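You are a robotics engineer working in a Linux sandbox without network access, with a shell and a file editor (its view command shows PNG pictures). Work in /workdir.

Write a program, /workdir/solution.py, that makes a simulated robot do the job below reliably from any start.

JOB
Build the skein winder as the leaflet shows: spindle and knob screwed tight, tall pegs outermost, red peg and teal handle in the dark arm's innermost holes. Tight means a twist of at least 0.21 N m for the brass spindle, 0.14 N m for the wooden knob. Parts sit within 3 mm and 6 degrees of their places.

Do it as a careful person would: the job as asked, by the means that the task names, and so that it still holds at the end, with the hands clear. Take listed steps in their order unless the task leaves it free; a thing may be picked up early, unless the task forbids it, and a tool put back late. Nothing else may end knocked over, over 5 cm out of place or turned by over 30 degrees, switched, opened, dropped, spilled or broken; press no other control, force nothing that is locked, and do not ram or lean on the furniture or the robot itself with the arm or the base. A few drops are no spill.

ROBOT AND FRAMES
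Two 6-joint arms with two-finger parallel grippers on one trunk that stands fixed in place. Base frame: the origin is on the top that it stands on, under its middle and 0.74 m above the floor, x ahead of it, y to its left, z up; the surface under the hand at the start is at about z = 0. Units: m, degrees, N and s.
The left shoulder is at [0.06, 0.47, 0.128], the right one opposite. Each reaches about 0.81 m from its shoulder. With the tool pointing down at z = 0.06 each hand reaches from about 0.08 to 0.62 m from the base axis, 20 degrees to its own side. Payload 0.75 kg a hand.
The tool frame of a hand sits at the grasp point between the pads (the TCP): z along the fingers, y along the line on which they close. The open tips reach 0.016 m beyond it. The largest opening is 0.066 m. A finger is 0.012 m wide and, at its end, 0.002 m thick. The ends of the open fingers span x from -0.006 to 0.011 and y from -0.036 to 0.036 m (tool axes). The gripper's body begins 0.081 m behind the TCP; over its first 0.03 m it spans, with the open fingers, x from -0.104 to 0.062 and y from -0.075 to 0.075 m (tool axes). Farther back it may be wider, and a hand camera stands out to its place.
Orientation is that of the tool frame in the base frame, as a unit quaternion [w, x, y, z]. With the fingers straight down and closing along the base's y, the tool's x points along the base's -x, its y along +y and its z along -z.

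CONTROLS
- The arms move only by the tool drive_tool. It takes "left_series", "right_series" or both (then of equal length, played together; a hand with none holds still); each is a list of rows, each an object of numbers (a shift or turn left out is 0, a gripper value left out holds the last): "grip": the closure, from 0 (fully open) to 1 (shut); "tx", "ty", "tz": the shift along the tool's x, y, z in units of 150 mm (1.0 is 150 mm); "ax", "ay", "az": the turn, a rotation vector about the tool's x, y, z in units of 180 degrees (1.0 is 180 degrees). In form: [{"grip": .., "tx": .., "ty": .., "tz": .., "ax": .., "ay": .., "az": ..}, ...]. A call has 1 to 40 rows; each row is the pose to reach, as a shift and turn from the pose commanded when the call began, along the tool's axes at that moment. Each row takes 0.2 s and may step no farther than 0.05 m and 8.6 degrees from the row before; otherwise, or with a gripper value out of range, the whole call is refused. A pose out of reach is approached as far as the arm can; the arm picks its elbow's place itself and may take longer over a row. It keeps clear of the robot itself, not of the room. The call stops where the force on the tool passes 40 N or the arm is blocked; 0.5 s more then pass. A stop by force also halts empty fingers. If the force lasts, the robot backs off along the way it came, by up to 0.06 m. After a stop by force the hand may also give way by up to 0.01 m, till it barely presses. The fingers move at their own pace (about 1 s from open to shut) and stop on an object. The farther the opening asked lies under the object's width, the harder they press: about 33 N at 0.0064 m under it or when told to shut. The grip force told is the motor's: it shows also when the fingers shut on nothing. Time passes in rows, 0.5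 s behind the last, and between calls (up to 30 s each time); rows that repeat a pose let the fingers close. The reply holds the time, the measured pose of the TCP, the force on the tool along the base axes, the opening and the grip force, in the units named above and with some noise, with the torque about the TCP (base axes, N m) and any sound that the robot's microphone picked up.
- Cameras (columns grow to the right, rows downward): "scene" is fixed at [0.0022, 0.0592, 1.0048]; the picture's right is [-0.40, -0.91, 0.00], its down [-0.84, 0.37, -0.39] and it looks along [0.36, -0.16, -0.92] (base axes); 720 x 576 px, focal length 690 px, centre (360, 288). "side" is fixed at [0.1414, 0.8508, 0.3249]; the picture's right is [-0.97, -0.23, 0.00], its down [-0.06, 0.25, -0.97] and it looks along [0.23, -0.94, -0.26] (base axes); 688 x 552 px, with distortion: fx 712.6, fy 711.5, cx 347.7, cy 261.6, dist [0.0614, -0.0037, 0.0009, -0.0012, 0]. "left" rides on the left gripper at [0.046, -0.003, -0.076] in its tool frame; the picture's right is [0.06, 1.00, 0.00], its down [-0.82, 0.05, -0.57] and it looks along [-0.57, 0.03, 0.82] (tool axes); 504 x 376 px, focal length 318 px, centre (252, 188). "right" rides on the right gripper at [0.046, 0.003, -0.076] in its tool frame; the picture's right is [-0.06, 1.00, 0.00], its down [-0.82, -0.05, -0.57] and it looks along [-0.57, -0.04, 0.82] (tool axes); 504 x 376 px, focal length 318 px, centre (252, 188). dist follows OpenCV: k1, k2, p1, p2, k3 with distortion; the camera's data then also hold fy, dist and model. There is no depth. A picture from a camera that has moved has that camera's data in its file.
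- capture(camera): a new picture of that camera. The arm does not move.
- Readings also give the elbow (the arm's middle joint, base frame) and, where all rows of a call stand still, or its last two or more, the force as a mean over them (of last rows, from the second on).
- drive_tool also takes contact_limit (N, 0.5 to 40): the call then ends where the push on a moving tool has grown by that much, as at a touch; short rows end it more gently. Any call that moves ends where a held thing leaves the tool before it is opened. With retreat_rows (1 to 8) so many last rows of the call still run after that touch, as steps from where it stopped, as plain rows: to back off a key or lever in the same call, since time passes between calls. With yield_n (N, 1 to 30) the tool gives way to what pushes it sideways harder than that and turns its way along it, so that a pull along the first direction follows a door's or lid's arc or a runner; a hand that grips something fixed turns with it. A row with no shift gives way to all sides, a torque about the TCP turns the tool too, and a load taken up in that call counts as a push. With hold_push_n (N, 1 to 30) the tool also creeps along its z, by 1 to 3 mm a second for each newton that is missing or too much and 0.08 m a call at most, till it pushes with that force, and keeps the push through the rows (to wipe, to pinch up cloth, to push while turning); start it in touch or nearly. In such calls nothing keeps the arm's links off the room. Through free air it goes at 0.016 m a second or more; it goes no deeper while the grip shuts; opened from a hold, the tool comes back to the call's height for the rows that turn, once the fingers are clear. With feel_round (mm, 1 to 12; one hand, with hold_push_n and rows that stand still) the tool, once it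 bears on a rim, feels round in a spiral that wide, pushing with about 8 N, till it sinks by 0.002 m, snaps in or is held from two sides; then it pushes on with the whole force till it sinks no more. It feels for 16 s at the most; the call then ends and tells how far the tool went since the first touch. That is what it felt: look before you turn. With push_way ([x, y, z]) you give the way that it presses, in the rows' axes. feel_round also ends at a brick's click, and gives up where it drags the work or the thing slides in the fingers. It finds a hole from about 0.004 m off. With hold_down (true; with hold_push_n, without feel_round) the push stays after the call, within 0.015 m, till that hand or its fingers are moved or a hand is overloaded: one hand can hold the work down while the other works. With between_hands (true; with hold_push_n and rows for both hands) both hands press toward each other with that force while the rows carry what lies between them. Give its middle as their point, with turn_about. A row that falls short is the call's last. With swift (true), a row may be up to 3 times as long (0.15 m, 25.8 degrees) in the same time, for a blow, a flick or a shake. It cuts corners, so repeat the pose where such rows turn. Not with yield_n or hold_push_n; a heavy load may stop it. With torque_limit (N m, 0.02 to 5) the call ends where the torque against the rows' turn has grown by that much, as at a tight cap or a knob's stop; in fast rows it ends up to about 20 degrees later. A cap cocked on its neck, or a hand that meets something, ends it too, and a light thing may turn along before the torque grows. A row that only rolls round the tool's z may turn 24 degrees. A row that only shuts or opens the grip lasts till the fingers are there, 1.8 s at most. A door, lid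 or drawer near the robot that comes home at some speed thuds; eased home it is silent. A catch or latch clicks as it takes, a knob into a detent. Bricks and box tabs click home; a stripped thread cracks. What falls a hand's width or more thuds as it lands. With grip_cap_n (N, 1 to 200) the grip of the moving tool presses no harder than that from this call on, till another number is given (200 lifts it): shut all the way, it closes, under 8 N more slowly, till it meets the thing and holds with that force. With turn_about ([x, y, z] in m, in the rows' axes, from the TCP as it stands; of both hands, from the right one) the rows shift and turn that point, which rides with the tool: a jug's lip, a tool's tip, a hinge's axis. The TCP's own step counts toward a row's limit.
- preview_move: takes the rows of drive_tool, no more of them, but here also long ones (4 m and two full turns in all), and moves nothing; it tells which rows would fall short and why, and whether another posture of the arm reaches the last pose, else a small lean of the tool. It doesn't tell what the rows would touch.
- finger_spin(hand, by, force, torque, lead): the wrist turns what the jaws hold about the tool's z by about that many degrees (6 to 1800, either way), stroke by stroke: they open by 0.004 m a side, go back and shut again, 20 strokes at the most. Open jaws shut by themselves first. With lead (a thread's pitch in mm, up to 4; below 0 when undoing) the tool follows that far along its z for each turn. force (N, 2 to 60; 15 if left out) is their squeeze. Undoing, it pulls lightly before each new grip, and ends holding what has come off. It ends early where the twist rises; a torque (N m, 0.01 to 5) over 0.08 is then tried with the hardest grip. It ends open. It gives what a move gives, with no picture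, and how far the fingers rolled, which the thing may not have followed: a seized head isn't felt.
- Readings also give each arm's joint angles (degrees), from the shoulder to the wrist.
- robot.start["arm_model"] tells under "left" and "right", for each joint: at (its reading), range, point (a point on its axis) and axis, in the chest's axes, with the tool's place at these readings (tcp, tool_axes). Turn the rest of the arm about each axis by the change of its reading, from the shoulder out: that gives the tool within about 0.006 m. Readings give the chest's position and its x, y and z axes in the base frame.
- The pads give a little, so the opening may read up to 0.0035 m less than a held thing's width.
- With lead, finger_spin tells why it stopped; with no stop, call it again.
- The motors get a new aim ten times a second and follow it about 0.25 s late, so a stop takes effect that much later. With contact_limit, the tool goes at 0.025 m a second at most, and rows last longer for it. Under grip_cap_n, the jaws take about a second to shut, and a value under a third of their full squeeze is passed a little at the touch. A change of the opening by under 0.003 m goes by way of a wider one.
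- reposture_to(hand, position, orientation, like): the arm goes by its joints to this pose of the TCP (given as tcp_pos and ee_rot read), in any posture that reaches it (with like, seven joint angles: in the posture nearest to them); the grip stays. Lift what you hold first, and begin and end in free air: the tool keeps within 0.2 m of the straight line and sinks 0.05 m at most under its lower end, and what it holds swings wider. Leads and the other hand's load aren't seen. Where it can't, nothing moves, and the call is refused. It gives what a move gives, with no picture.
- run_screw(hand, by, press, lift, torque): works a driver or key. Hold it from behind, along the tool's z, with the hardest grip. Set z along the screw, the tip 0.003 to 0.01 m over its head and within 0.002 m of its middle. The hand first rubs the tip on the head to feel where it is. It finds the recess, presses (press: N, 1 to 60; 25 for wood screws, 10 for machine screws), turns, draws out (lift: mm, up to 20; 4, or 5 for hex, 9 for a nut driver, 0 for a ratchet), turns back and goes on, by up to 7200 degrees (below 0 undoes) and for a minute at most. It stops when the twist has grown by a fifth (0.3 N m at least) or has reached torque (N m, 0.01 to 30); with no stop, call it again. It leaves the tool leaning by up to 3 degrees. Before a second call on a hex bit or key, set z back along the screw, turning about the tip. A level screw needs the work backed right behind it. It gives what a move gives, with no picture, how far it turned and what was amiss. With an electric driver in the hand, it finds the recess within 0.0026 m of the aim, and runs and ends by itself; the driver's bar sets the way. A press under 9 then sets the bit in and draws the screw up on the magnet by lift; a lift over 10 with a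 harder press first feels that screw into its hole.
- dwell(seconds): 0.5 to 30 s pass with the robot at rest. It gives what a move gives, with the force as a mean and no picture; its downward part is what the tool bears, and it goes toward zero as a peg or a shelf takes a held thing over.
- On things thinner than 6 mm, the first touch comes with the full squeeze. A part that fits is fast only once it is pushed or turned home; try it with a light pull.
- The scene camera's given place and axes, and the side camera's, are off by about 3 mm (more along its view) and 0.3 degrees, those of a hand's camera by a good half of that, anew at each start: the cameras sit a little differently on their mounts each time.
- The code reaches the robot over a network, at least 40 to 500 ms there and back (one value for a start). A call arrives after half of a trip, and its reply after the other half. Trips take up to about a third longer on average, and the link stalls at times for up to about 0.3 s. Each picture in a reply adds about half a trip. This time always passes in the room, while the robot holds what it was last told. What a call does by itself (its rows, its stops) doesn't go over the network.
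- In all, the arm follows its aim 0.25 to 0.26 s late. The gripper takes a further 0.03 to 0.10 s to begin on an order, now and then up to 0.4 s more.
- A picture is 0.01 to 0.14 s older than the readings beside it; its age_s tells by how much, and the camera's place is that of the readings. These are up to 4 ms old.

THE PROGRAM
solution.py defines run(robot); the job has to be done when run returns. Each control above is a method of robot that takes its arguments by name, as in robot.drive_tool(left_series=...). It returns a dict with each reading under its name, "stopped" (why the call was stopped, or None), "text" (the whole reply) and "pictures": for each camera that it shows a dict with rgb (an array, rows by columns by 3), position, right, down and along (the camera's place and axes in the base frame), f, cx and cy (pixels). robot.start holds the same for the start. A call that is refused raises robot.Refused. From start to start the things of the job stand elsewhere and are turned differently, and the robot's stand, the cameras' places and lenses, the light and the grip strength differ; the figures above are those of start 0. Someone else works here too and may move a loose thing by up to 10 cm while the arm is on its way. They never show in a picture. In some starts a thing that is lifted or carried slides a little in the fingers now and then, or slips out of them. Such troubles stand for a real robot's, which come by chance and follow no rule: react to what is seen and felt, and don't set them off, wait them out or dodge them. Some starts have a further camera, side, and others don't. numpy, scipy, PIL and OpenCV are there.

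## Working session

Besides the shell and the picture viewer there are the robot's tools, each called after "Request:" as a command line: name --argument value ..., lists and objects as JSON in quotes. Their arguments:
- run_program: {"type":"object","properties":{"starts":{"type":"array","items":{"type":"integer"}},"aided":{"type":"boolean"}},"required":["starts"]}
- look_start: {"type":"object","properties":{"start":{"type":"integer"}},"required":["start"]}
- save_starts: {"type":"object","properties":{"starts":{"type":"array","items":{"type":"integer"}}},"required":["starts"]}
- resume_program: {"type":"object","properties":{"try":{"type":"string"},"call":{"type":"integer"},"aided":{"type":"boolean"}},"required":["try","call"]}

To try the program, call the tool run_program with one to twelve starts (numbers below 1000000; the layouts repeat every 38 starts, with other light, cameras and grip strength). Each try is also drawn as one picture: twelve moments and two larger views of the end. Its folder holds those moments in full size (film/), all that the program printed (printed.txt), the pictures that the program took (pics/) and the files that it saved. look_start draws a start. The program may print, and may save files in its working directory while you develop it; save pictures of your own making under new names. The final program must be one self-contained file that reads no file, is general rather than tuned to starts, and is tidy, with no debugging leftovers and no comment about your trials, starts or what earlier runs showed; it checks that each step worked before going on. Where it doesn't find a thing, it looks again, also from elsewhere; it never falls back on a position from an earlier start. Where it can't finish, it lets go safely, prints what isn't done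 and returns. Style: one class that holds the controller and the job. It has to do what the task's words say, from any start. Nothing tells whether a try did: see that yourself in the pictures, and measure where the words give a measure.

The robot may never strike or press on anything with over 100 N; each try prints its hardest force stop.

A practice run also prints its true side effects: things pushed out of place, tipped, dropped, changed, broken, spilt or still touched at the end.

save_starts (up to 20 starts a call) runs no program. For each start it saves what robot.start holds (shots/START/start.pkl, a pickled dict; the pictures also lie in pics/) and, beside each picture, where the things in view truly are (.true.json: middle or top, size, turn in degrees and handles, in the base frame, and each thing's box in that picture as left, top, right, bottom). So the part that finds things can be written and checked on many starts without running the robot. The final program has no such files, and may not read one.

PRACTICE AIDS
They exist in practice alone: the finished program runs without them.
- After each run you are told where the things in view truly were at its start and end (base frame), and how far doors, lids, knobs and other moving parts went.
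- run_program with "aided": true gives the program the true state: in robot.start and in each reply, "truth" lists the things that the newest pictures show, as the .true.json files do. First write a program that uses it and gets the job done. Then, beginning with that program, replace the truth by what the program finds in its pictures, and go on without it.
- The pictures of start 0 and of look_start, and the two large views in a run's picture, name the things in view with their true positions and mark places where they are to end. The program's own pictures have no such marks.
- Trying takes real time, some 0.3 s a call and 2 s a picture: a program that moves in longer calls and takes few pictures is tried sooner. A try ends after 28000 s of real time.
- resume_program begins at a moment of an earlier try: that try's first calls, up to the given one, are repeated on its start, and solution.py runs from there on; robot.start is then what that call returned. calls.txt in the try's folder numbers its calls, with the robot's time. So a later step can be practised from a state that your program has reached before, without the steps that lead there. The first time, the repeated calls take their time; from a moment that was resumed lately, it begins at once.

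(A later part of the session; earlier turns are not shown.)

```bash
cd /workdir; ls; ls src dev | head -100; wc -l src/*.py
```

```text
dev
pics
runs
shots
solution.py
src
start0
dev:
__pycache__
a.txt
b.txt
ba_006_start0.pkl
ba_006_start4.pkl
base0.py
cal1.py
cal2.py
cal3.py
cal4.py
cal5.py
cal6.py
cal7.py
cal8.py
cl.py
col.py
dbg.py
e1.py
e2.py
e3.py
e4.py
e5.py
e6.py
e7.py
ed.py
fell.py
fin.py
geo.py
harness.py
jt.py
lay.py
lay2.py
lg
m0.png
m18.png
m27.png
m36.png
m9.png
mk.py
mont.py
near.py
o1.txt
o2.txt
ortho.py
pg
plot.py
rig.py
sm
sol.py
src_bak1
src_bak2
src_bak3
src_bak4
t1.py
t10.py
t11.py
t12.py
t13.py
t14.py
t15.py
t16.py
t17.py
t18.py
t19.py
t2.py
t20.py
t21.py
t22.py
t23.py
t24.py
t3.py
t4.py
t5.py
t6.py
t7.py
t8.py
t9.py
tj.py
txt.py
v.png
v2.png
wrap.py
zoom.py

src:
a_head.py
b_est.py
c_find.py
d_move.py
e_skill.py
f_job.py
   464 src/a_head.py
   316 src/b_est.py
   174 src/c_find.py
   269 src/d_move.py
   391 src/e_skill.py
   331 src/f_job.py
  1945 total
```

```bash
cd /workdir; cat src/a_head.py
```

```text
"""Builds the skein winder with two arms.

One Kalman filter holds the poses of all parts and the errors of arms and cameras.  It is fed by
fitting the parts' outlines to pictures, and every move is planned and corrected from it.
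"""
import contextlib
import itertools
from collections import Counter
from types import SimpleNamespace

import cv2
import numpy as np
from scipy.spatial import ConvexHull, cKDTree
from scipy.spatial.transform import Rotation

MM = 0.001
DEG = np.pi / 180
HANDS = ("left", "right")
OTHER = {"left": "right", "right": "left"}


# ---------------------------------------------------------------- poses

def frame(position=(0, 0, 0), rotation=np.eye(3)):
    pose = np.eye(4)
    pose[:3, :3], pose[:3, 3] = rotation, position
    return pose


def shift(x=0.0, y=0.0, z=0.0):
    return frame((x, y, z))


def screw(twist):
    """The pose of a shift and a rotation vector."""
    return frame(twist[:3], cv2.Rodrigues(np.array(twist[3:], float))[0])


def twist_of(pose):
    return np.r_[pose[:3, 3], Rotation.from_matrix(pose[:3, :3]).as_rotvec()]


def turn(axis, angle):
    i, j = {"x": (1, 2), "y": (2, 0), "z": (0, 1)}[axis]
    pose = np.eye(4)
    pose[i, i] = pose[j, j] = np.cos(angle)
    pose[j, i], pose[i, j] = np.sin(angle), -np.sin(angle)
    return pose


def inv(pose):
    return frame(-pose[:3, :3].T @ pose[:3, 3], pose[:3, :3].T)


def apply(pose, points):
    return np.asarray(points) @ pose[:3, :3].T + pose[:3, 3]


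def adjoint(pose):
    x, y, z = pose[:3, 3]
    out = np.zeros((6, 6))
    out[:3, :3] = out[3:, 3:] = pose[:3, :3]
    out[:3, 3:] = np.array([[0, -z, y], [z, 0, -x], [-y, x, 0]]) @ pose[:3, :3]
    return out


def blend(start, end, share):
    return start @ screw(twist_of(inv(start) @ end) * share)


def heading(vector):
    return np.arctan2(vector[1], vector[0])


def wrap(angle, period=2 * np.pi):
    return (angle + period / 2) % period - period / 2


def spread(mm, degrees):
    """Standard deviations of a pose: along its axes and about them."""
    return np.r_[np.broadcast_to(mm, 3) * MM, np.broadcast_to(degrees, 3) * DEG]


def pointing(position, yaw, lean=0.0):
    """A tool that points down, leaning toward the direction yaw and closing across it."""
    return frame(position) @ turn("z", yaw) @ turn("y", np.pi - lean)


# ---------------------------------------------------------------- the robot

SHOULDER = {"left": np.array([0.06, 0.47, 0.128]), "right": np.array([0.06, -0.47, 0.128])}
JOINT_SIGN = {"left": np.array([-1, 1, 1, -1, 1, -1]), "right": np.ones(6)}
LENS = {"left": np.array([46.45, -2.8, -76.15]) * MM, "right": np.array([46.45, 2.8, -76.15]) * MM}
UPPER_ARM, FOREARM, WRIST = np.array([0.06, 0.0, 0.3]), 0.3, 0.2
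JOINT_RANGE = np.array([[-150, -95, 26, -150, 14, -170], [150, 66, 168, 150, 122, 170]]) * DEG
DEAD_BAND = np.array([0.3, 1.5, 0.7, 0.3, 0.3, 0.3]) * DEG
ROLL_SPAN = 150 * DEG
SHOULDER_FRICTION, STIFFNESS = 1.1, 1300.0
TOUCH, SLACK = 3.5, -3.5
FULL_OPENING, FINGER_TIP = 0.066, 0.016
DRIFT = spread(0.35, 0.15)
ROW_UNITS = np.repeat([0.15, np.pi], 3)
GOOD_FIT = 0.45
TABLE = ((-0.03, -0.58), (0.74, 0.5))
BACK_OF_TABLE = 0.56


def arm_frames(joints):
    """The frames of the six joints and of the tool, from the shoulder."""
    steps = (turn("z", joints[0]), turn("y", joints[1]), frame(UPPER_ARM) @ turn("y", joints[2] - np.pi / 2),
             shift(FOREARM) @ turn("x", joints[3]), turn("y", joints[4]), turn("x", joints[5]),
             shift(WRIST) @ turn("y", np.pi / 2))
    return list(itertools.accumulate(steps, np.matmul))


def joint_twists(frames):
    return np.stack([adjoint(pose)[:, axis] for pose, axis in zip(frames, (5, 4, 4, 3, 4, 3))], 1)


def arm_joints(tool):
    """The joint angles for a tool pose given from the shoulder; the arm stretches toward a far one."""
    wrist = tool[:3, 3] - WRIST * tool[:3, 2]
    upper, crook = np.linalg.norm(UPPER_ARM), np.arctan2(UPPER_ARM[0], UPPER_ARM[2])
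    span = np.clip(np.linalg.norm(wrist), 0.02, upper + FOREARM - 1e-6)
    rise = np.arccos((upper ** 2 + span ** 2 - FOREARM ** 2) / (2 * upper * span))
    bend = np.arccos((upper ** 2 + FOREARM ** 2 - span ** 2) / (2 * upper * FOREARM))
    waist, elbow = heading(wrist), np.pi - bend + crook
    shoulder = np.arctan2(np.hypot(*wrist[:2]), wrist[2]) - rise - crook
    rest = inv(turn("z", waist) @ turn("y", shoulder + elbow - np.pi / 2)) @ tool @ turn("y", -np.pi / 2)
    return np.array([waist, shoulder, elbow, np.arctan2(rest[1, 0], -rest[2, 0]),
                     np.arccos(np.clip(rest[0, 0], -1, 1)), np.arctan2(rest[0, 1], rest[0, 2])])


def corners(*ranges):
    return np.array(list(itertools.product(*ranges)), float) * MM


def grid(low, high, step):
    axes = [np.linspace(a, b, int(np.ceil((b - a) / step)) + 1) for a, b in zip(low, high)]
    return np.stack(np.meshgrid(*axes), -1).reshape(-1, len(axes))


def solid(points):
    hull = ConvexHull(points)
    return SimpleNamespace(points=points[hull.vertices], planes=np.unique(hull.equations.round(6), axis=0))


def distance_to(piece, points):
    """A lower bound on the distance of the nearest of the points from a convex solid."""
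    return (points @ piece.planes[:, :3].T + piece.planes[:, 3]).max(1).min()


def column(x, y, radius, height):
    return np.array([(x + radius * np.cos(a), y + radius * np.sin(a), z)
                     for a in np.arange(0, 2 * np.pi, 0.025 / max(radius, 0.025)) for z in np.arange(height, 0, -0.03)])


FINGER = (np.vstack([corners((-6, 11), (0, 3), (16,)), corners((-26, 26), (0, 27), (-45,))]),
          corners((-28, 28), (0, 45), (-45, -72)))
PALM = [solid(corners(*box)) for box in (((-30, 40), (-78, 78), (-72, -102)), ((-104, 0), (-28, 28), (-81, -140)),
                                         ((-45, 62), (-40, 40), (-81, -230)))]
TIP_EDGE = corners((-6, 6), (0,), (16,))
FINGERS = {side: [solid(piece * [1, side, 1]) for piece in FINGER] for side in (-1, 1)}
HAND_CLOUD = np.vstack([grid(piece.points.min(0), piece.points.max(0), 0.03) for piece in PALM]
                       + [corners((-16, 16), (-20, 20), (-15,)), corners((-28, 28), (-50, 0, 50), (-50,)), TIP_EDGE])
FOREARM_CLOUD = grid((-FOREARM, -0.035, -0.035), (0, 0.035, 0.035), 0.04)


# ---------------------------------------------------------------- the parts

def bar(colour, length, width, height, notch=0.0, notch_up=True, holes=()):
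    """A bar along x with its underside at z = 0, with a halving notch; holes are (x, y, radius)."""
    end, side, top, cut, mid = length / 2 * MM, width / 2 * MM, height * MM, notch / 2 * MM, height / 2 * MM
    lap = (0, mid) if notch_up else (mid, top)
    if not notch:
        outline, lap = [(-end, 0), (end, 0), (end, top), (-end, top)], (0, top)
        boxes = [((-end, -side, 0), (end, side, top))]
    else:
        outline = [(-end, 0), (end, 0), (end, top), (cut, top), (cut, mid), (-cut, mid), (-cut, top), (-end, top)]
        outline = [(x, z if notch_up else top - z) for x, z in outline]
        boxes = [((-end, -side, 0), (-cut, side, top)), ((cut, -side, 0), (end, side, top)),
                 ((-cut, -side, lap[0]), (cut, side, lap[1]))]
    return SimpleNamespace(
        colour=colour, profile=None, outline=outline, boxes=boxes, end=end, side=side, top=top, rests=[np.eye(4)],
        halo=np.array([(x * end, y * (side + 0.007), top) for x in np.linspace(-0.9, 0.9, 7) for y in (-1, 1)]
                      + [(x * (end + d), 0, top) for x in (-1, 1) for d in (0.008, 0.016, 0.024)]),
        box=solid(corners((-length / 2, length / 2), (-width / 2, width / 2), (0, height))),
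        rings=[(x * MM, y * MM, top if x or y else lap[1], r * MM) for x, y, r in holes],
        core=grid((-0.9 * end, -0.6 * side, 0.8 * top), (0.9 * end, 0.6 * side, 0.8 * top), 0.025),
        cloud=np.vstack([grid((low[0], low[1], high[2]), high, 0.01) for low, high in boxes]))


def leaflet():
    """A sheet that leans back, known by its twelve brown pictures on white."""
    sheet = bar("print", 297, 420, 1)
    sheet.rests = [turn("y", -62 * DEG) @ shift(sheet.end)]
    sheet.core = corners((-105, -20, 62), (-152, -51, 51, 152), (1,))
    sheet.halo = np.vstack([corners((-142, 118, 142), (-150, -75, 0, 75, 150), (1,)),
                            corners((-105, -20, 62), (-207, 207), (1,))])
    sheet.cloud = grid((-sheet.end, -sheet.side, 0), (sheet.end, sheet.side, 0), 0.02)
    return sheet


def lying(first, second):
    """The pose of a turned part that lies on two rims, each given as (z, radius)."""
    tilt = np.pi / 2 - np.arctan2(second[1] - first[1], second[0] - first[0])
    return turn("y", tilt) @ shift(-first[1] * MM, 0, -first[0] * MM)


def turned(colour, profile, core, rests=(), bore=0.0):
    """A part turned about z; the profile is (z, radius), and the colour shows between the heights core."""
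    profile = np.array([(0, 0)] + profile + [(profile[-1][0], 0)], float) * MM
    top, side = profile.max(0)
    angles = np.arange(8) * np.pi / 4
    heights = np.r_[profile[1:-1, 0], np.arange(0, top, 0.012)]
    radii = np.r_[profile[1:-1, 1], np.interp(np.arange(0, top, 0.012), *profile[1:-1].T)]
    inner = (bore * MM + side) / 2 if bore else 0.4 * side
    return SimpleNamespace(
        colour=colour, profile=profile, outline=[], boxes=[], end=side, side=side, top=top,
        box=solid(corners((-side, side), (-side, side), (0, top)) / MM),
        rings=[(0, 0, top, bore * MM)] if bore else [], rests=[np.eye(4), *rests],
        core=np.array([(inner * np.cos(a), inner * np.sin(a), z) for z in np.linspace(*core, 3) * MM for a in angles]),
        cloud=np.array([(r * np.cos(a), r * np.sin(a), z) for z, r in zip(heights, radii) for a in angles]))


PIN = [(0, 3), (1, 3.8), (11, 3.8)]
ARM_HOLES = [(x, 0, 4.15) for x in (0, -55, 55, -95, 95, -135, 135)]
BOARD_HOLES = [(52, 55, 4.15), (52, -55, 4.15), (-20, 27.5, 4.15)]
SHAPES = {
    "foot": bar("pale", 220, 36, 20, 37, True, [(0, 0, 7)]),
    "cross foot": bar("dark", 220, 36, 20, 37, False, [(0, 0, 4.5)]),
    "pale arm": bar("pale", 300, 30, 16, 30.8, True, ARM_HOLES),
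    "dark arm": bar("dark", 300, 30, 16, 30.8, False, ARM_HOLES),
    "board": bar("board", 275, 160, 18, holes=BOARD_HOLES),
    "leaflet": leaflet(),
    "spindle": turned("brass", [(0, 3), (1, 3.8), (16, 3.8), (16, 13.7), (38, 13.7), (38, 3.9), (60.5, 3.9), (60.5, 3),
                                (67, 3), (69, 1.9)], (21, 33), [lying((16, 13.7), (38, 13.7))]),
    "knob": turned("dark", [(0, 15), (12, 15), (18, 9), (20, 4)], (4, 13),
                   [shift(z=0.02) @ turn("y", np.pi), lying((0, 15), (12, 15))]),
    "red peg": turned("red", PIN + [(11, 6.5), (36, 6.5), (42, 9), (48, 5)], (17, 42),
                      [lying((11, 6.5), (42, 9))]),
    "handle": turned("teal", PIN + [(11, 7.6), (25, 7.8), (42, 11.8), (58, 12), (67, 6)], (22, 58),
                     [lying((11, 7.6), (42, 11.8))]),
}
SHAPES["knob"].rings = [(0, 0, 0, 3.1 * MM)]
WASHERS = {"first washer": (-101, 35, 26), "second washer": (-101, -35, 26)}
TALL_PEGS = {f"tall peg {k + 1}": (x, y, 7)
             for k, (x, y) in enumerate([(52.5, 0), (112.5, 55), (112.5, 0), (112.5, -55)])}
SHAPES.update(dict.fromkeys(WASHERS, turned("white", [(0, 14), (3, 14)], (2, 3), bore=4.4)))
SHAPES.update(dict.fromkeys(TALL_PEGS, turned("tan", PIN + [(11, 7), (83, 7), (93, 9), (99, 5)],
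                                              (25, 90), [lying((11, 7), (93, 9))])))
BARS = ("foot", "cross foot", "pale arm", "dark arm")
SMALL_PARTS = ("spindle", "red peg", "handle", "knob")
PEGS = (*TALL_PEGS, "red peg", "handle")


def fitting(part, on, place, gate=0, snug=4, play=4):
    """A step of the job.  Heights above the part's place, in mm: where it can first catch (gate), and how high
    it may be when it has gone in (snug) and when it has been let go (play)."""
    return SimpleNamespace(part=part, on=on, place=place, spin=np.eye(4), gate=gate * MM, snug=snug * MM,
                           play=play * MM)


def leaflet_steps():
    across = turn("z", np.pi / 2)
    holes = [*itertools.product(("pale arm", "dark arm"), (0.135, -0.135)), ("dark arm", 0.055), ("dark arm", -0.055)]
    return [
        fitting("foot", None, None),
        fitting("cross foot", "foot", across, 20, 3, 3.5),
        fitting("spindle", "cross foot", shift(z=0.004), 16, 10, 10),
        fitting("first washer", "spindle", shift(z=0.038), 31, 6, 2.5),
        fitting("pale arm", "spindle", shift(z=0.041), 28, 3, 3.5),
        fitting("dark arm", "pale arm", across, 20, 3, 3.5),
        fitting("second washer", "spindle", shift(z=0.057), 12, 1.5, 1.5),
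        fitting("knob", "spindle", shift(z=0.061), 8, 10, 10),
        *(fitting(peg, arm, shift(x, 0, 0.005), 11, 4, 5) for peg, (arm, x) in zip(PEGS, holes)),
    ]


FAINT = dict.fromkeys(TALL_PEGS, 2.5)
TIGHT = {"spindle": 0.21, "knob": 0.14}
SEARCH = MM * np.array([(0, 0), (0, 0), (0, 0), (0.7, 0), (-0.7, 0), (0, 0.7), (0, -0.7), (-1, 1), (1, 1), (1, -1),
                        (-1, -1), (0, 0), (1.5, 0), (-1.5, 0)])
WIDE_GAP, NARROW_GAP = 0.016, 0.009
ARM_TIP, ARM_HEADING, ARM_SWEEP = 3.5 * DEG, 125 * DEG, 0.18
# Where a part is gripped along its axis, and how far the fingertips reach beyond that: by choice, and at least.
GRIPS = {"spindle": [(31, 7, 5)], "knob": [(7, 4.5, 3)], "red peg": [(42, 9, 4)], "handle": [(50, 9, 5)],
         **dict.fromkeys(TALL_PEGS, [(93, 9, 4), (52, 7, 3), (28, 7, 3)]), **dict.fromkeys(WASHERS, [(1.5, 2.7, 1)])}


def holds_on(name):
    """The ways to hold a part, as (cost, tool pose in the part's frame)."""
    shape, holds = SHAPES[name], []
    if name in BARS:
        for lean in np.array([0, -15, -30, 15, 30]) * DEG:
            tips = pointing((shape.side + 0.017 + 0.015 * max(lean, 0), 0, 0.003 + 0.008 * abs(np.sin(lean))), 0, lean)
            holds.append((0.3 + abs(lean) + 2 * max(lean, 0), tips @ shift(z=-FINGER_TIP)))
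        return [(-0.7, pointing((0, 0, 0.0022 + FINGER_TIP), 0))] * (shape.colour == "pale") + holds
    leans = sorted(range(-36, 37, 12) if name in WASHERS else range(-96, 97, 12), key=abs)
    leans += [132, -132] * (name == "knob")
    for lean, (height, *depths) in itertools.product(np.array(leans) * DEG, np.array(GRIPS[name]) * MM):
        rise = 0.003 * abs(np.sin(lean)) * (name == "knob" and abs(lean) < np.pi / 2)
        for shallow, beyond in enumerate(depths):
            hold = pointing((0, 0, height + rise), 0, lean) @ shift(z=beyond - FINGER_TIP)
            x, _, z = apply(inv(hold), [0, 0, -0.01 * (name in PEGS)]) - LENS["right"]
            unseen = np.clip(((14 if name in PEGS else 10) - np.arctan2(-x, z) / DEG) / 4, 0, 2 + (name in PEGS))
            if name in PEGS:
                x, _, z = apply(hold, LENS["right"])
                unseen += np.clip(2 - (abs(x) * shape.top / max(z, 0.01) - shape.side) / 0.004, lean < 0, 2)
            holds.append((abs(lean) + 2 * (lean != 0 and name in TIGHT) + shallow + unseen - 3 * height, hold))
    return holds


# Ranges of hue (degrees), saturation and log brightness, with the table as the neutral.
COLOURS = {
    "pale": ((0, 15), (0.22, 0.9), (-0.6, 0.6)), "dark": ((-22, 2), (0.17, 0.8), (-1.8, -0.35)),
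    "board": ((-4, 10), (0.3, 0.9), (-1.3, -0.25)), "tan": ((1, 18), (0.25, 0.9), (-1.1, 0.4)),
    "brass": ((10, 30), (0.6, 3.0), (-1.6, 0.9)), "red": ((-42, -18), (0.55, 3.0), (-1.9, 0.3)),
    "teal": ((125, 178), (0.4, 3.0), (-2.0, 0.3)), "white": ((-200, 200), (-1, 0.18), (-1.3, 0.8)),
    "glint": ((12, 60), (0.06, 3.0), (0.02, 2.0)), "table": ((-200, 200), (-1, 0.16), (-9, 9)),
    "robot": ((-200, 200), (-1, 0.17), (-5, -0.75)),
}


def outline_points(shape, eye, step):
    """Points on the edges and contours that a shape may show to an eye, and their directions."""
    points, tangents = [], []

    def line(a, b):
        a, way = np.array(a), np.subtract(b, a)
        count = max(2, int(np.linalg.norm(way) / step))
        points.append(a + np.outer((np.arange(count) + 0.5) / count, way))
        tangents.append(np.tile(way / np.linalg.norm(way), (count, 1)))

    angles = np.arange(48) * np.pi / 24
    out = np.stack([np.cos(angles), np.sin(angles), 0 * angles], 1)
    around = np.cross([0, 0, 1], out)
    for (x0, z0), (x1, z1) in zip(shape.outline, shape.outline[1:] + shape.outline[:1]):
        line((x0, -shape.side, z0), (x0, shape.side, z0))
        for y in (-shape.side, shape.side):
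            line((x0, y, z0), (x1, y, z1))
    for x, y, z, radius in shape.rings:
        if (eye[2] > z) == (z > 0):
            points.append(out * radius + [x, y, z])
            tangents.append(around)
    if shape.profile is not None:
        ways = np.diff(shape.profile, axis=0)
        ways /= np.linalg.norm(ways, axis=1)[:, None]
        for k, (z, radius) in enumerate(shape.profile[1:-1], 1):
            ring = out * radius + [0, 0, z]
            facing = [((eye - ring) * out).sum(1) * rise > (eye[2] - z) * flare for rise, flare in ways[k - 1:k + 1]]
            bend = ways[k - 1, 0] * ways[k, 1] - ways[k - 1, 1] * ways[k, 0]
            shows = (facing[0] != facing[1]) & (bend < 0) | facing[0] & facing[1] & (bend < -0.8)
            points.append(ring[shows])
            tangents.append(around[shows])
            rise, flare = ways[k]
            graze = (radius + flare / max(rise, 1e-6) * (eye[2] - z)) / (np.hypot(*eye[:2]) + 1e-9)
            if rise > 0.05 and abs(graze) < 1:
                for angle in heading(eye) + np.arccos(graze) * np.array([-1, 1]):
                    line(*[(r * np.cos(angle), r * np.sin(angle), h) for h, r in shape.profile[k:k + 2]])
    return np.vstack(points), np.vstack(tangents)


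def hidden_by(shape, eye, points, skin=0.00015):
    """Which of the points the shape hides from the eye; all are given in the shape's frame."""
    rays = np.where(np.abs(points - eye) < 1e-9, 1e-9, points - eye)
    hidden = np.zeros(len(points), bool)
    for low, high in shape.boxes:
        a, b = (np.array(low) + skin - eye) / rays, (np.array(high) - skin - eye) / rays
        enter, leave = np.minimum(a, b).max(1), np.maximum(a, b).min(1)
        hidden |= (enter < leave) & (enter < 1) & (leave > 0)
    for (z0, r0), (z1, r1) in itertools.pairwise([] if shape.profile is None else shape.profile):
        if z1 > z0:
            a, b = (z0 + skin - eye[2]) / rays[:, 2], (z1 - skin - eye[2]) / rays[:, 2]
            enter, leave = np.maximum(np.minimum(a, b), 0), np.minimum(np.maximum(a, b), 1)
            flare = (r1 - r0) / (z1 - z0)
            radius, growth = r0 - skin + flare * (eye[2] - z0), flare * rays[:, 2]
            square = (rays[:, :2] ** 2).sum(1) - growth ** 2
            linear = rays[:, :2] @ eye[:2] - radius * growth
            for t in (enter, leave, np.clip(-linear / (square + 1e-15), enter, leave)):
                hidden |= (enter < leave) & (square * t * t + 2 * linear * t + eye[:2] @ eye[:2] < radius ** 2)
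    return hidden


# ---------------------------------------------------------------- pictures

def camera_pose(picture):
    left, _, right = np.linalg.svd(np.stack([picture["right"], picture["down"], picture["along"]], 1))
    return frame(picture["position"], left @ right)


def tones(rgb):
    """Log brightness and two colour contrasts."""
    red, green, blue = np.moveaxis(np.log(rgb.astype(np.float32) + 6), -1, 0)
    return np.stack([(red + green + blue) / 3, red - blue, green - (red + blue) / 2], -1)


def colour_match(tone, colour):
    values = np.degrees(np.arctan2(tone[..., 2], tone[..., 1])), np.hypot(tone[..., 1], tone[..., 2]), tone[..., 0]
    match = 1.0
    for value, (low, high), soft in zip(values, COLOURS[colour], (6, 0.12, 0.25)):
        match = match * np.clip(np.minimum(value - low, high - value) / soft + 0.5, 0, 1)
    return match.astype(np.float32)


def sample(image, pixels, outside=0.0):
    flat = pixels.reshape(-1, pixels.shape[-2], 2).astype(np.float32)
    values = cv2.remap(image, flat, None, cv2.INTER_LINEAR, borderValue=(outside,) * 4)
    return values.reshape(pixels.shape[:-1] + image.shape[2:])


def project(view, points):
    return points[..., :2] / np.maximum(points[..., 2:], 1e-3) * view.focal + view.centre


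def back_project(view, camera, pixels, height):
    """Where the rays of pixels meet a level plane."""
    rays = np.c_[(pixels - view.centre) / view.focal, np.ones(len(pixels))] @ camera[:3, :3].T
    return camera[:3, 3] + rays * ((height - camera[2, 3]) / np.minimum(rays[:, 2], -0.05))[:, None]


def peaks(image, count, apart):
    """The pixels of the highest clear maxima."""
    rows, columns = np.nonzero((image >= cv2.dilate(image, np.ones((apart, apart)))) & (image > 0.08))
    return np.c_[columns, rows][np.argsort(-image[rows, columns])[:count]]


def pixel_motion(view, pose, points):
    """How the pixels of a body's points move with a small twist of the body."""
    seen = apply(pose, points)
    by_point = np.zeros((len(points), 2, 3))
    by_point[:, 0, 0] = by_point[:, 1, 1] = 1
    by_point[:, :, 2] = -seen[:, :2] / seen[:, 2:]
    by_shift = by_point @ pose[:3, :3] * (view.focal / seen[:, 2])[:, None, None]
    return np.concatenate([by_shift, np.cross(points[:, None], by_shift)], 2)


def contrast(rgb):
    red, green, blue = np.moveaxis(np.log(rgb + 18), -1, 0)
    return np.stack([(red + green + blue) / 3, (red - blue) * 1.2, (red + blue - 2 * green) * 0.8], -1)


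def find_edges(view, pixels, normals, reach, gain):
    """The distance to the likeliest edge along each normal, and how clear that edge is."""
    steps = np.arange(-reach - 1.5, reach + 1.51, 0.5)
    across = pixels[:, None] + normals[:, None] * steps[:, None]
    along = normals[:, None, ::-1] * [-1, 1]
    colours = sum(sample(view.rgb, np.clip(across + along * k, 0, view.size - 1)) for k in (-1, 0, 1)) / 3
    strength, slope = (np.linalg.norm(c[:, 4:] - c[:, :-4], axis=2) for c in (gain * contrast(colours), colours))
    steps = steps[2:-2]
    peak = np.zeros_like(strength)
    peak[:, 1:-1] = strength[:, 1:-1] * (strength[:, 1:-1] >= np.maximum(strength[:, 2:], strength[:, :-2]))
    best = (np.minimum(peak, 0.35) * np.exp(-0.5 * (steps / (0.6 * reach)) ** 2)).argmax(1)
    rows = np.arange(len(best))
    near = np.clip(best[:, None] + np.arange(-3, 4), 0, len(steps) - 1)
    weight = slope[rows[:, None], near]
    weight = np.maximum(weight - 0.5 * weight.max(1)[:, None], 0) + 1e-9
    return (weight * steps[near]).sum(1) / weight.sum(1), np.clip((peak[rows, best] - 0.04) / 0.12, 0, 1)


class Setback(Exception):
    """A step did not work out."""
```

```bash
cd /workdir; cat src/b_est.py
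```

```text
class WinderBuilder:
    """The controller and the job."""

    def __init__(self, robot):
        self.robot = robot
        self.random = np.random.default_rng(0)
        self.reply = robot.start
        self.nodes, self.covariance = {}, np.zeros((0, 0))
        self.arms, self.neutral = {}, {}
        self.add("scene", None, camera_pose(robot.start["pictures"]["scene"]), spread((3, 3, 7), 0.35))
        for hand in HANDS:
            arm = self.arms[hand] = SimpleNamespace(holds=None, held_width=0.0, steadies=False, push=0.0,
                                                    way=np.zeros(6))
            self.read(hand)
            arm.aim = arm.reading
            camera = camera_pose(robot.start["pictures"][hand])
            arm.mount = frame(LENS[hand], arm.reading[:3, :3].T @ camera[:3, :3])
            arm.bias = frame(apply(arm.reading, LENS[hand]) - camera[:3, 3])
            self.add(hand + " base", None, frame(SHOULDER[hand]), spread(3, 0.5))
            self.add(hand + " joints", None, np.zeros(6), np.array([1.5, 1, 1.2, 4, 2, 3.5]) * DEG)
            self.add(hand + " tool", hand, np.eye(4), DRIFT)
            self.add(hand + " camera", hand + " tool", arm.mount, spread(2.5, 0.3))
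        self.start_job()

    # ------------------------------------------------------------ the filter

    def add(self, name, parent, local, sigma):
        """Enters a frame into the filter, placed in its parent's frame."""
        size = len(self.covariance)
        if name not in self.nodes:
            self.nodes[name] = SimpleNamespace(rows=slice(size, size + 6), lost=False)
            self.covariance = np.pad(self.covariance, (0, 6))
        node = self.nodes[name]
        node.parent, node.local = parent, local
        self.covariance[node.rows] = self.covariance[:, node.rows] = 0
        self.covariance[node.rows, node.rows] = np.diag(np.square(sigma))

    def locate(self, name):
        """The pose of a frame, and how it moves with the filter's errors."""
        if name is None:
            return np.eye(4), np.zeros((6, len(self.covariance)))
        if name in HANDS:
            arm, offsets = self.arms[name], self.nodes[name + " joints"]
            base, motion = self.locate(name + " base")
            frames = arm_frames(arm.joints + offsets.local)
            motion[:, offsets.rows] = adjoint(base) @ joint_twists(frames)
            return base @ frames[-1] @ inv(frame(SHOULDER[name]) @ arm_frames(arm.joints)[-1]) @ arm.reading, motion
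        node = self.nodes[name]
        pose, motion = self.locate(node.parent)
        pose = pose @ node.local
        motion[:, node.rows] = adjoint(pose)
        return pose, motion

    def pose(self, name):
        return self.locate(name)[0]

    def relative(self, viewer, name):
        (origin, origin_motion), (pose, motion) = self.locate(viewer), self.locate(name)
        return inv(origin) @ pose, adjoint(inv(pose)) @ (motion - origin_motion)

    def attach(self, name, parent):
        """From now on the frame moves with this parent."""
        node = self.nodes[name]
        node.local, motion = self.relative(parent, name)
        node.parent = parent
        across = motion @ self.covariance
        across[:, node.rows] = across @ motion.T
        self.covariance[node.rows], self.covariance[:, node.rows] = across, across.T

    def loosen(self, name, about, sigma, keep=1.0):
        """Adds doubt along the axes of the frame about, and forgets what is known along those not kept."""
        rows = self.nodes[name].rows
        change = adjoint(inv(self.pose(name)) @ about)
        kept = change * np.asarray(keep) @ np.linalg.inv(change)
        self.covariance[rows] = kept @ self.covariance[rows]
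        self.covariance[:, rows] = self.covariance[:, rows] @ kept.T
        self.covariance[rows, rows] += change * np.square(sigma) @ change.T

    def put(self, name, pose):
        node = self.nodes[name]
        node.local = inv(self.pose(node.parent)) @ pose

    def fuse(self, viewer, name, fit):
        """Updates the filter with a fitted pose of a frame as the viewer sees it."""
        before = {key: node.local for key, node in self.nodes.items()}
        error = np.zeros(len(self.covariance))
        for _ in range(3):
            pose, motion = self.relative(viewer, name)
            cross = self.covariance @ motion.T
            gain = cross @ np.linalg.inv(np.eye(6) + fit.weight @ motion @ cross)
            error = gain @ (fit.pull - fit.weight @ (twist_of(inv(fit.pose) @ pose) - motion @ error))
            for key, node in self.nodes.items():
                step = error[node.rows]
                node.local = before[key] + step if key.endswith("joints") else before[key] @ screw(step)
        self.covariance -= gain @ fit.weight @ cross.T
        self.covariance = (self.covariance + self.covariance.T) / 2

    def surprise(self, viewer, name, fit):
        """The squared Mahalanobis distance of a fit from what the filter expects."""
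        pose, motion = self.relative(viewer, name)
        doubt = motion @ self.covariance @ motion.T
        pull = fit.pull - fit.weight @ twist_of(inv(fit.pose) @ pose)
        scaled = np.linalg.solve(np.eye(6) + fit.weight @ doubt, pull)
        return scaled @ np.linalg.solve(fit.weight + np.eye(6), pull)

    def known(self, name):
        node = self.nodes.get(name)
        return name not in SHAPES or node is not None and not node.lost and self.known(node.parent)

    def parts(self):
        return [name for name in SHAPES if self.known(name)]

    # ------------------------------------------------------------ seeing

    def view_of(self, camera, picture):
        rgb = picture["rgb"].astype(np.float32)
        view = SimpleNamespace(
            camera=camera if camera == "scene" else camera + " camera", rgb=rgb, focal=picture["f"], maps={},
            centre=np.array([picture["cx"], picture["cy"]]) - 0.5, size=np.array(rgb.shape[1::-1]))
        tone = tones(cv2.GaussianBlur(rgb, (0, 0), 0.7))
        coarse = tone[::4, ::4].reshape(-1, 3)
        plain = coarse[(np.abs(coarse[:, 1:] - self.neutral.get(camera, np.zeros(3))[1:]).max(1) < 0.25)
                       & (coarse[:, 0] > np.percentile(coarse[:, 0], 97) - 0.5)]
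        if camera not in self.neutral or len(plain) > 0.15 * len(coarse):
            self.neutral[camera] = np.median(plain if len(plain) else coarse, 0)
        view.tone = tone - self.neutral[camera].astype(np.float32)
        if camera in HANDS:
            arm = self.arms[camera]
            arm.reading = arm.bias @ camera_pose(picture) @ inv(arm.mount)
            fingers = np.zeros(rgb.shape[:2], np.uint8)
            for side in FINGERS:
                for piece in FINGERS[side]:
                    points = apply(inv(self.nodes[view.camera].local), piece.points + [0, side * arm.opening / 2, 0])
                    pixels = project(view, np.maximum(points, [-1, -1, 0.008]))
                    cv2.fillConvexPoly(fingers, cv2.convexHull(pixels.astype(np.int32)), 1)
            near = cv2.dilate(fingers, np.ones((25, 25)))
            blind = (fingers & (colour_match(view.tone - np.float32([0.5, 0, 0]), "robot") > 0.4)
                     | near & (colour_match(view.tone + np.float32([0.35, 0, 0]), "robot") > 0.4))
        else:
            blind = cv2.morphologyEx((colour_match(view.tone, "robot") > 0.4).astype(np.uint8), cv2.MORPH_OPEN,
                                     np.ones((7, 7)))
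        view.blind = cv2.dilate(blind, np.ones((5, 5))).astype(np.float32)
        return view

    def edge_map(self, view, blur):
        """The picture's structure tensor at one scale."""
        if blur not in view.maps:
            smooth = cv2.GaussianBlur(contrast(view.rgb), (0, 0), blur)
            dx, dy = (cv2.Sobel(smooth, -1, *order) * (blur / 3) for order in ((1, 0), (0, 1)))
            tensor = np.dstack([(dx * dx).sum(2), 2 * (dx * dy).sum(2), (dy * dy).sum(2)])
            view.maps[blur] = tensor * (cv2.GaussianBlur(view.blind, (0, 0), blur / 2) < 0.1)[..., None]
        return view.maps[blur]

    def colour_map(self, view, colour, blur=0):
        if (colour, blur) not in view.maps:
            if blur:
                match = cv2.GaussianBlur(self.colour_map(view, colour), (0, 0), blur)
            elif colour == "print":
                darker = cv2.morphologyEx(view.tone[..., 0], cv2.MORPH_BLACKHAT, np.ones((31, 31)))
                match = np.clip(darker / 0.2 - 0.4, 0, 1) * (1 - view.blind)
            elif colour == "brass":
                match = np.maximum(colour_match(view.tone, colour), colour_match(view.tone, "glint"))
            else:
                match = colour_match(view.tone, colour)
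            view.maps[colour, blur] = match
        return view.maps[colour, blur]

    def in_sight(self, view, name, pose, others):
        """The outline and core points of a part that the picture should show, or None if they are too few."""
        shape, eye = SHAPES[name], inv(pose)[:3, 3]
        edge, tangents = outline_points(shape, eye, max(np.linalg.norm(eye) * 4 / view.focal, MM))
        points = np.vstack([edge, shape.core])
        seen = apply(pose, points)
        pixels = project(view, seen)
        on_edge = np.arange(len(points)) < len(edge)
        front = ~on_edge
        front[on_edge] = ~hidden_by(shape, eye, edge)
        shown = front & (seen[:, 2] > 0.03) & (np.minimum(pixels, view.size - 1 - pixels).min(1) > 3)
        shown &= sample(view.blind, np.clip(pixels, -9, 9999)) < 0.01
        for other, place in others.items():
            if other != name and shown.any():
                rays = seen[shown] / np.linalg.norm(seen[shown], axis=1)[:, None]
                size = SHAPES[other].end + SHAPES[other].side + SHAPES[other].top
                if np.linalg.norm(np.cross(rays, place[:3, 3]), axis=1).min() < size:
                    shown[shown] = ~hidden_by(SHAPES[other], inv(place)[:3, 3], apply(inv(place), seen[shown]))
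        chosen = np.flatnonzero(shown & on_edge)
        chosen = chosen[np.unique(np.floor(pixels[chosen] / 2) @ [1, 1000], return_index=True)[1]]
        if len(chosen) < 10:
            return None
        ways = project(view, apply(pose, edge[chosen] + 1e-4 * tangents[chosen])) - pixels[chosen]
        normals = ways[:, ::-1] * [-1, 1] / (np.linalg.norm(ways, axis=1)[:, None] + 1e-12)
        return SimpleNamespace(points=edge[chosen], pixels=pixels[chosen], normals=normals,
                               core=points[shown & ~on_edge], share=shown[on_edge].sum() / front[on_edge].sum())

    def search(self, view, name, pose, doubt, sight):
        """Coarse to fine search, within the doubt, for the pose at which edges and colour match best."""
        thin = slice(None, None, len(sight.points) // 120 + 1)
        points, normals = np.vstack([sight.points[thin], sight.core]), sight.normals[thin]
        values, vectors = np.linalg.eigh(doubt)
        root = vectors * np.sqrt(np.maximum(values, 0))
        motion = pixel_motion(view, pose, points).reshape(-1, 6) @ root
        values, vectors = np.linalg.eigh(motion.T @ motion / len(points))
        root, reach = root @ vectors, np.sqrt(np.maximum(values, 1e-9))
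        facing = np.c_[normals[:, 0] ** 2, normals[:, 0] * normals[:, 1], normals[:, 1] ** 2].astype(np.float32)
        best, width = np.zeros((1, 6)), np.full(6, 1.3)
        for blur in (8, 4, 2, 1):
            if reach.max() < blur * 1.2 or blur > max(np.ptp(sight.pixels, axis=0).min() / 5, 2):
                continue
            tried = np.vstack([best, best[self.random.integers(len(best), size=900)]
                               + self.random.normal(size=(900, 6)) * width])
            twists = tried @ root.T
            moved = points @ Rotation.from_rotvec(twists[:, 3:]).as_matrix().transpose(0, 2, 1) + twists[:, None, :3]
            pixels = np.clip(project(view, apply(pose, moved)), -9, 9999)
            edges = (sample(self.edge_map(view, blur), pixels[:, :len(normals)]) * facing).sum(2)
            edges = np.sqrt(np.maximum(edges, 0)) * FAINT.get(name, 1)
            score = np.minimum(edges / 0.3, 1).mean(1) - 0.004 * (tried ** 2).sum(1)
            if len(sight.core):
                colours = sample(self.colour_map(view, SHAPES[name].colour, blur), pixels[:, len(normals):], 0.3)
                score += 0.5 * colours.mean(1)
            best, width = tried[np.argsort(-score)[:25]], np.minimum(0.8 * blur / reach, 0.6)
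        return pose @ screw(root @ best[0])

    def fit(self, view, name, expected, doubt, others):
        """Fits a part's outline to a picture, starting from a pose expected with this covariance."""
        sight = self.in_sight(view, name, expected, others)
        if sight is None:
            return None
        pose = self.search(view, name, expected, doubt, sight)
        for reach in (4, 3, 2):
            sight = self.in_sight(view, name, pose, others)
            if sight is None:
                return None
            offsets, clear = find_edges(view, sight.pixels, sight.normals, reach, FAINT.get(name, 1))
            motion = np.einsum("ni,nij->nj", sight.normals, pixel_motion(view, pose, sight.points))
            away, step = twist_of(inv(expected) @ pose), np.zeros(6)
            for softness in (reach / 2, reach / 4, reach / 5, reach / 5):
                trust = clear / (1 + ((offsets - motion @ step) / softness) ** 2) / (0.25 + len(offsets) / 250)
                weight, pull = motion.T * trust @ motion, motion.T * trust @ offsets
                step = np.linalg.solve(np.eye(6) + doubt @ weight, doubt @ pull - away)
            pose = pose @ screw(step)
        middle = sight.points.mean(0)
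        ray = np.r_[middle - inv(pose)[:3, 3], 0, 0, 0] * 0.1 * MM / np.linalg.norm(sight.points.std(0))
        change = adjoint(frame(middle))
        floor = change * spread(0.08 + 0.3 * np.linalg.norm(pose[:3, 3]), 0.12) ** 2 @ change.T + np.outer(ray, ray)
        damp = np.linalg.inv(np.eye(6) + weight @ floor)
        edges = (clear * np.exp(-0.5 * ((offsets - motion @ step) / 0.6) ** 2)).mean()
        colours = self.colour_map(view, SHAPES[name].colour)
        colour = sample(colours, project(view, apply(pose, sight.core))).mean() if len(sight.core) else 0.4
        edges *= 1.25 if name == "spindle" else 1
        return SimpleNamespace(pose=pose, weight=damp @ weight, pull=damp @ (pull - weight @ step), edges=edges,
                               colour=colour, count=len(offsets), share=sight.share,
                               score=edges * min(1, 0.2 + 2 * colour if name in WASHERS else 0.65 + colour))

    def others_in(self, view):
        camera = inv(self.pose(view.camera))
        return {name: camera @ self.pose(name) for name in self.parts()}

    def track(self, view, name, boldness=1.0):
        """Updates a part from a picture: True if it is seen, False if it is missing, None if out of sight."""
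        known = self.covariance.copy()
        self.shake(name, boldness)
        expected, motion = self.relative(view.camera, name)
        doubt, self.covariance = motion @ self.covariance @ motion.T, known
        fit = self.fit(view, name, expected, doubt, self.others_in(view))
        self.noted(view, name, fit)
        if fit is None or fit.share < 0.15 and fit.count < (20 if fit.score > 0.75 else 40):
            return None
        moved = self.surprise(view.camera, name, fit) > 16
        if fit.score < GOOD_FIT + 0.15 * moved - 0.12 * bool(self.holder_of(name)):
            return False if fit.share > 0.4 else None
        if moved:
            self.shake(name, 2 * boldness)
        self.fuse(view.camera, name, fit)
        return True

    def noted(self, view, name, fit):
        pass

    def shake(self, name, boldness=1.0):
        """Allows for the ways in which a part, and all that it rests on, can get out of place unnoticed."""
        node, pose = self.nodes[name], self.pose(name)
        if node.parent is None:
            self.loosen(name, frame(pose[:3, 3]), spread((2, 2, 0), (0, 0, 1.5)) * boldness)
        elif node.parent.endswith("tool"):
            self.loosen(name, self.pose(node.parent), spread((1.5, 0, 2), (0.3, 2, 0.3)) * boldness)
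        else:
            self.loosen(name, pose, spread(0.2, np.array([1, 1, 3]) * boldness if name == "pale arm" else 0.25))
            self.shake(node.parent, boldness)

    def take_in(self, view):
        """Updates all parts that a picture shows, the largest first; tells which of them were seen."""
        others = self.others_in(view)
        sights = {name: self.in_sight(view, name, pose, others) for name, pose in others.items() if name != "leaflet"}
        names = sorted((name for name in sights if sights[name]), key=lambda name: -len(sights[name].points))
        seen = {name: self.track(view, name) for name in names}
        if any(seen.values()):
            seen.update({name: self.track(view, name) for name in names if seen[name] is False})
        return seen

    def look(self, camera):
        view = self.view_of(camera, self.robot.capture(camera=camera)["pictures"][camera])
        view.seen = self.take_in(view)
        return view

    def read(self, hand):
        arm, (w, x, y, z) = self.arms[hand], self.reply[hand + "_ee_rot"]
        arm.reading = frame(self.reply[hand + "_tcp_pos"], Rotation.from_quat([x, y, z, w]).as_matrix())
        arm.joints = np.delete(self.reply[hand + "_joint angles"], 2) * DEG * JOINT_SIGN[hand]
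        arm.opening = self.reply[hand + "_gripper_width"]

    def drift(self, hand, distance):
        """The arm's unexplained error changes as the arm moves."""
        node, kept = self.nodes[hand + " tool"], np.exp(-distance / 0.2)
        node.local = screw(twist_of(node.local) * kept)
        self.loosen(hand + " tool", self.pose(hand + " tool"), DRIFT * np.sqrt(1 - kept ** 2), kept)
```

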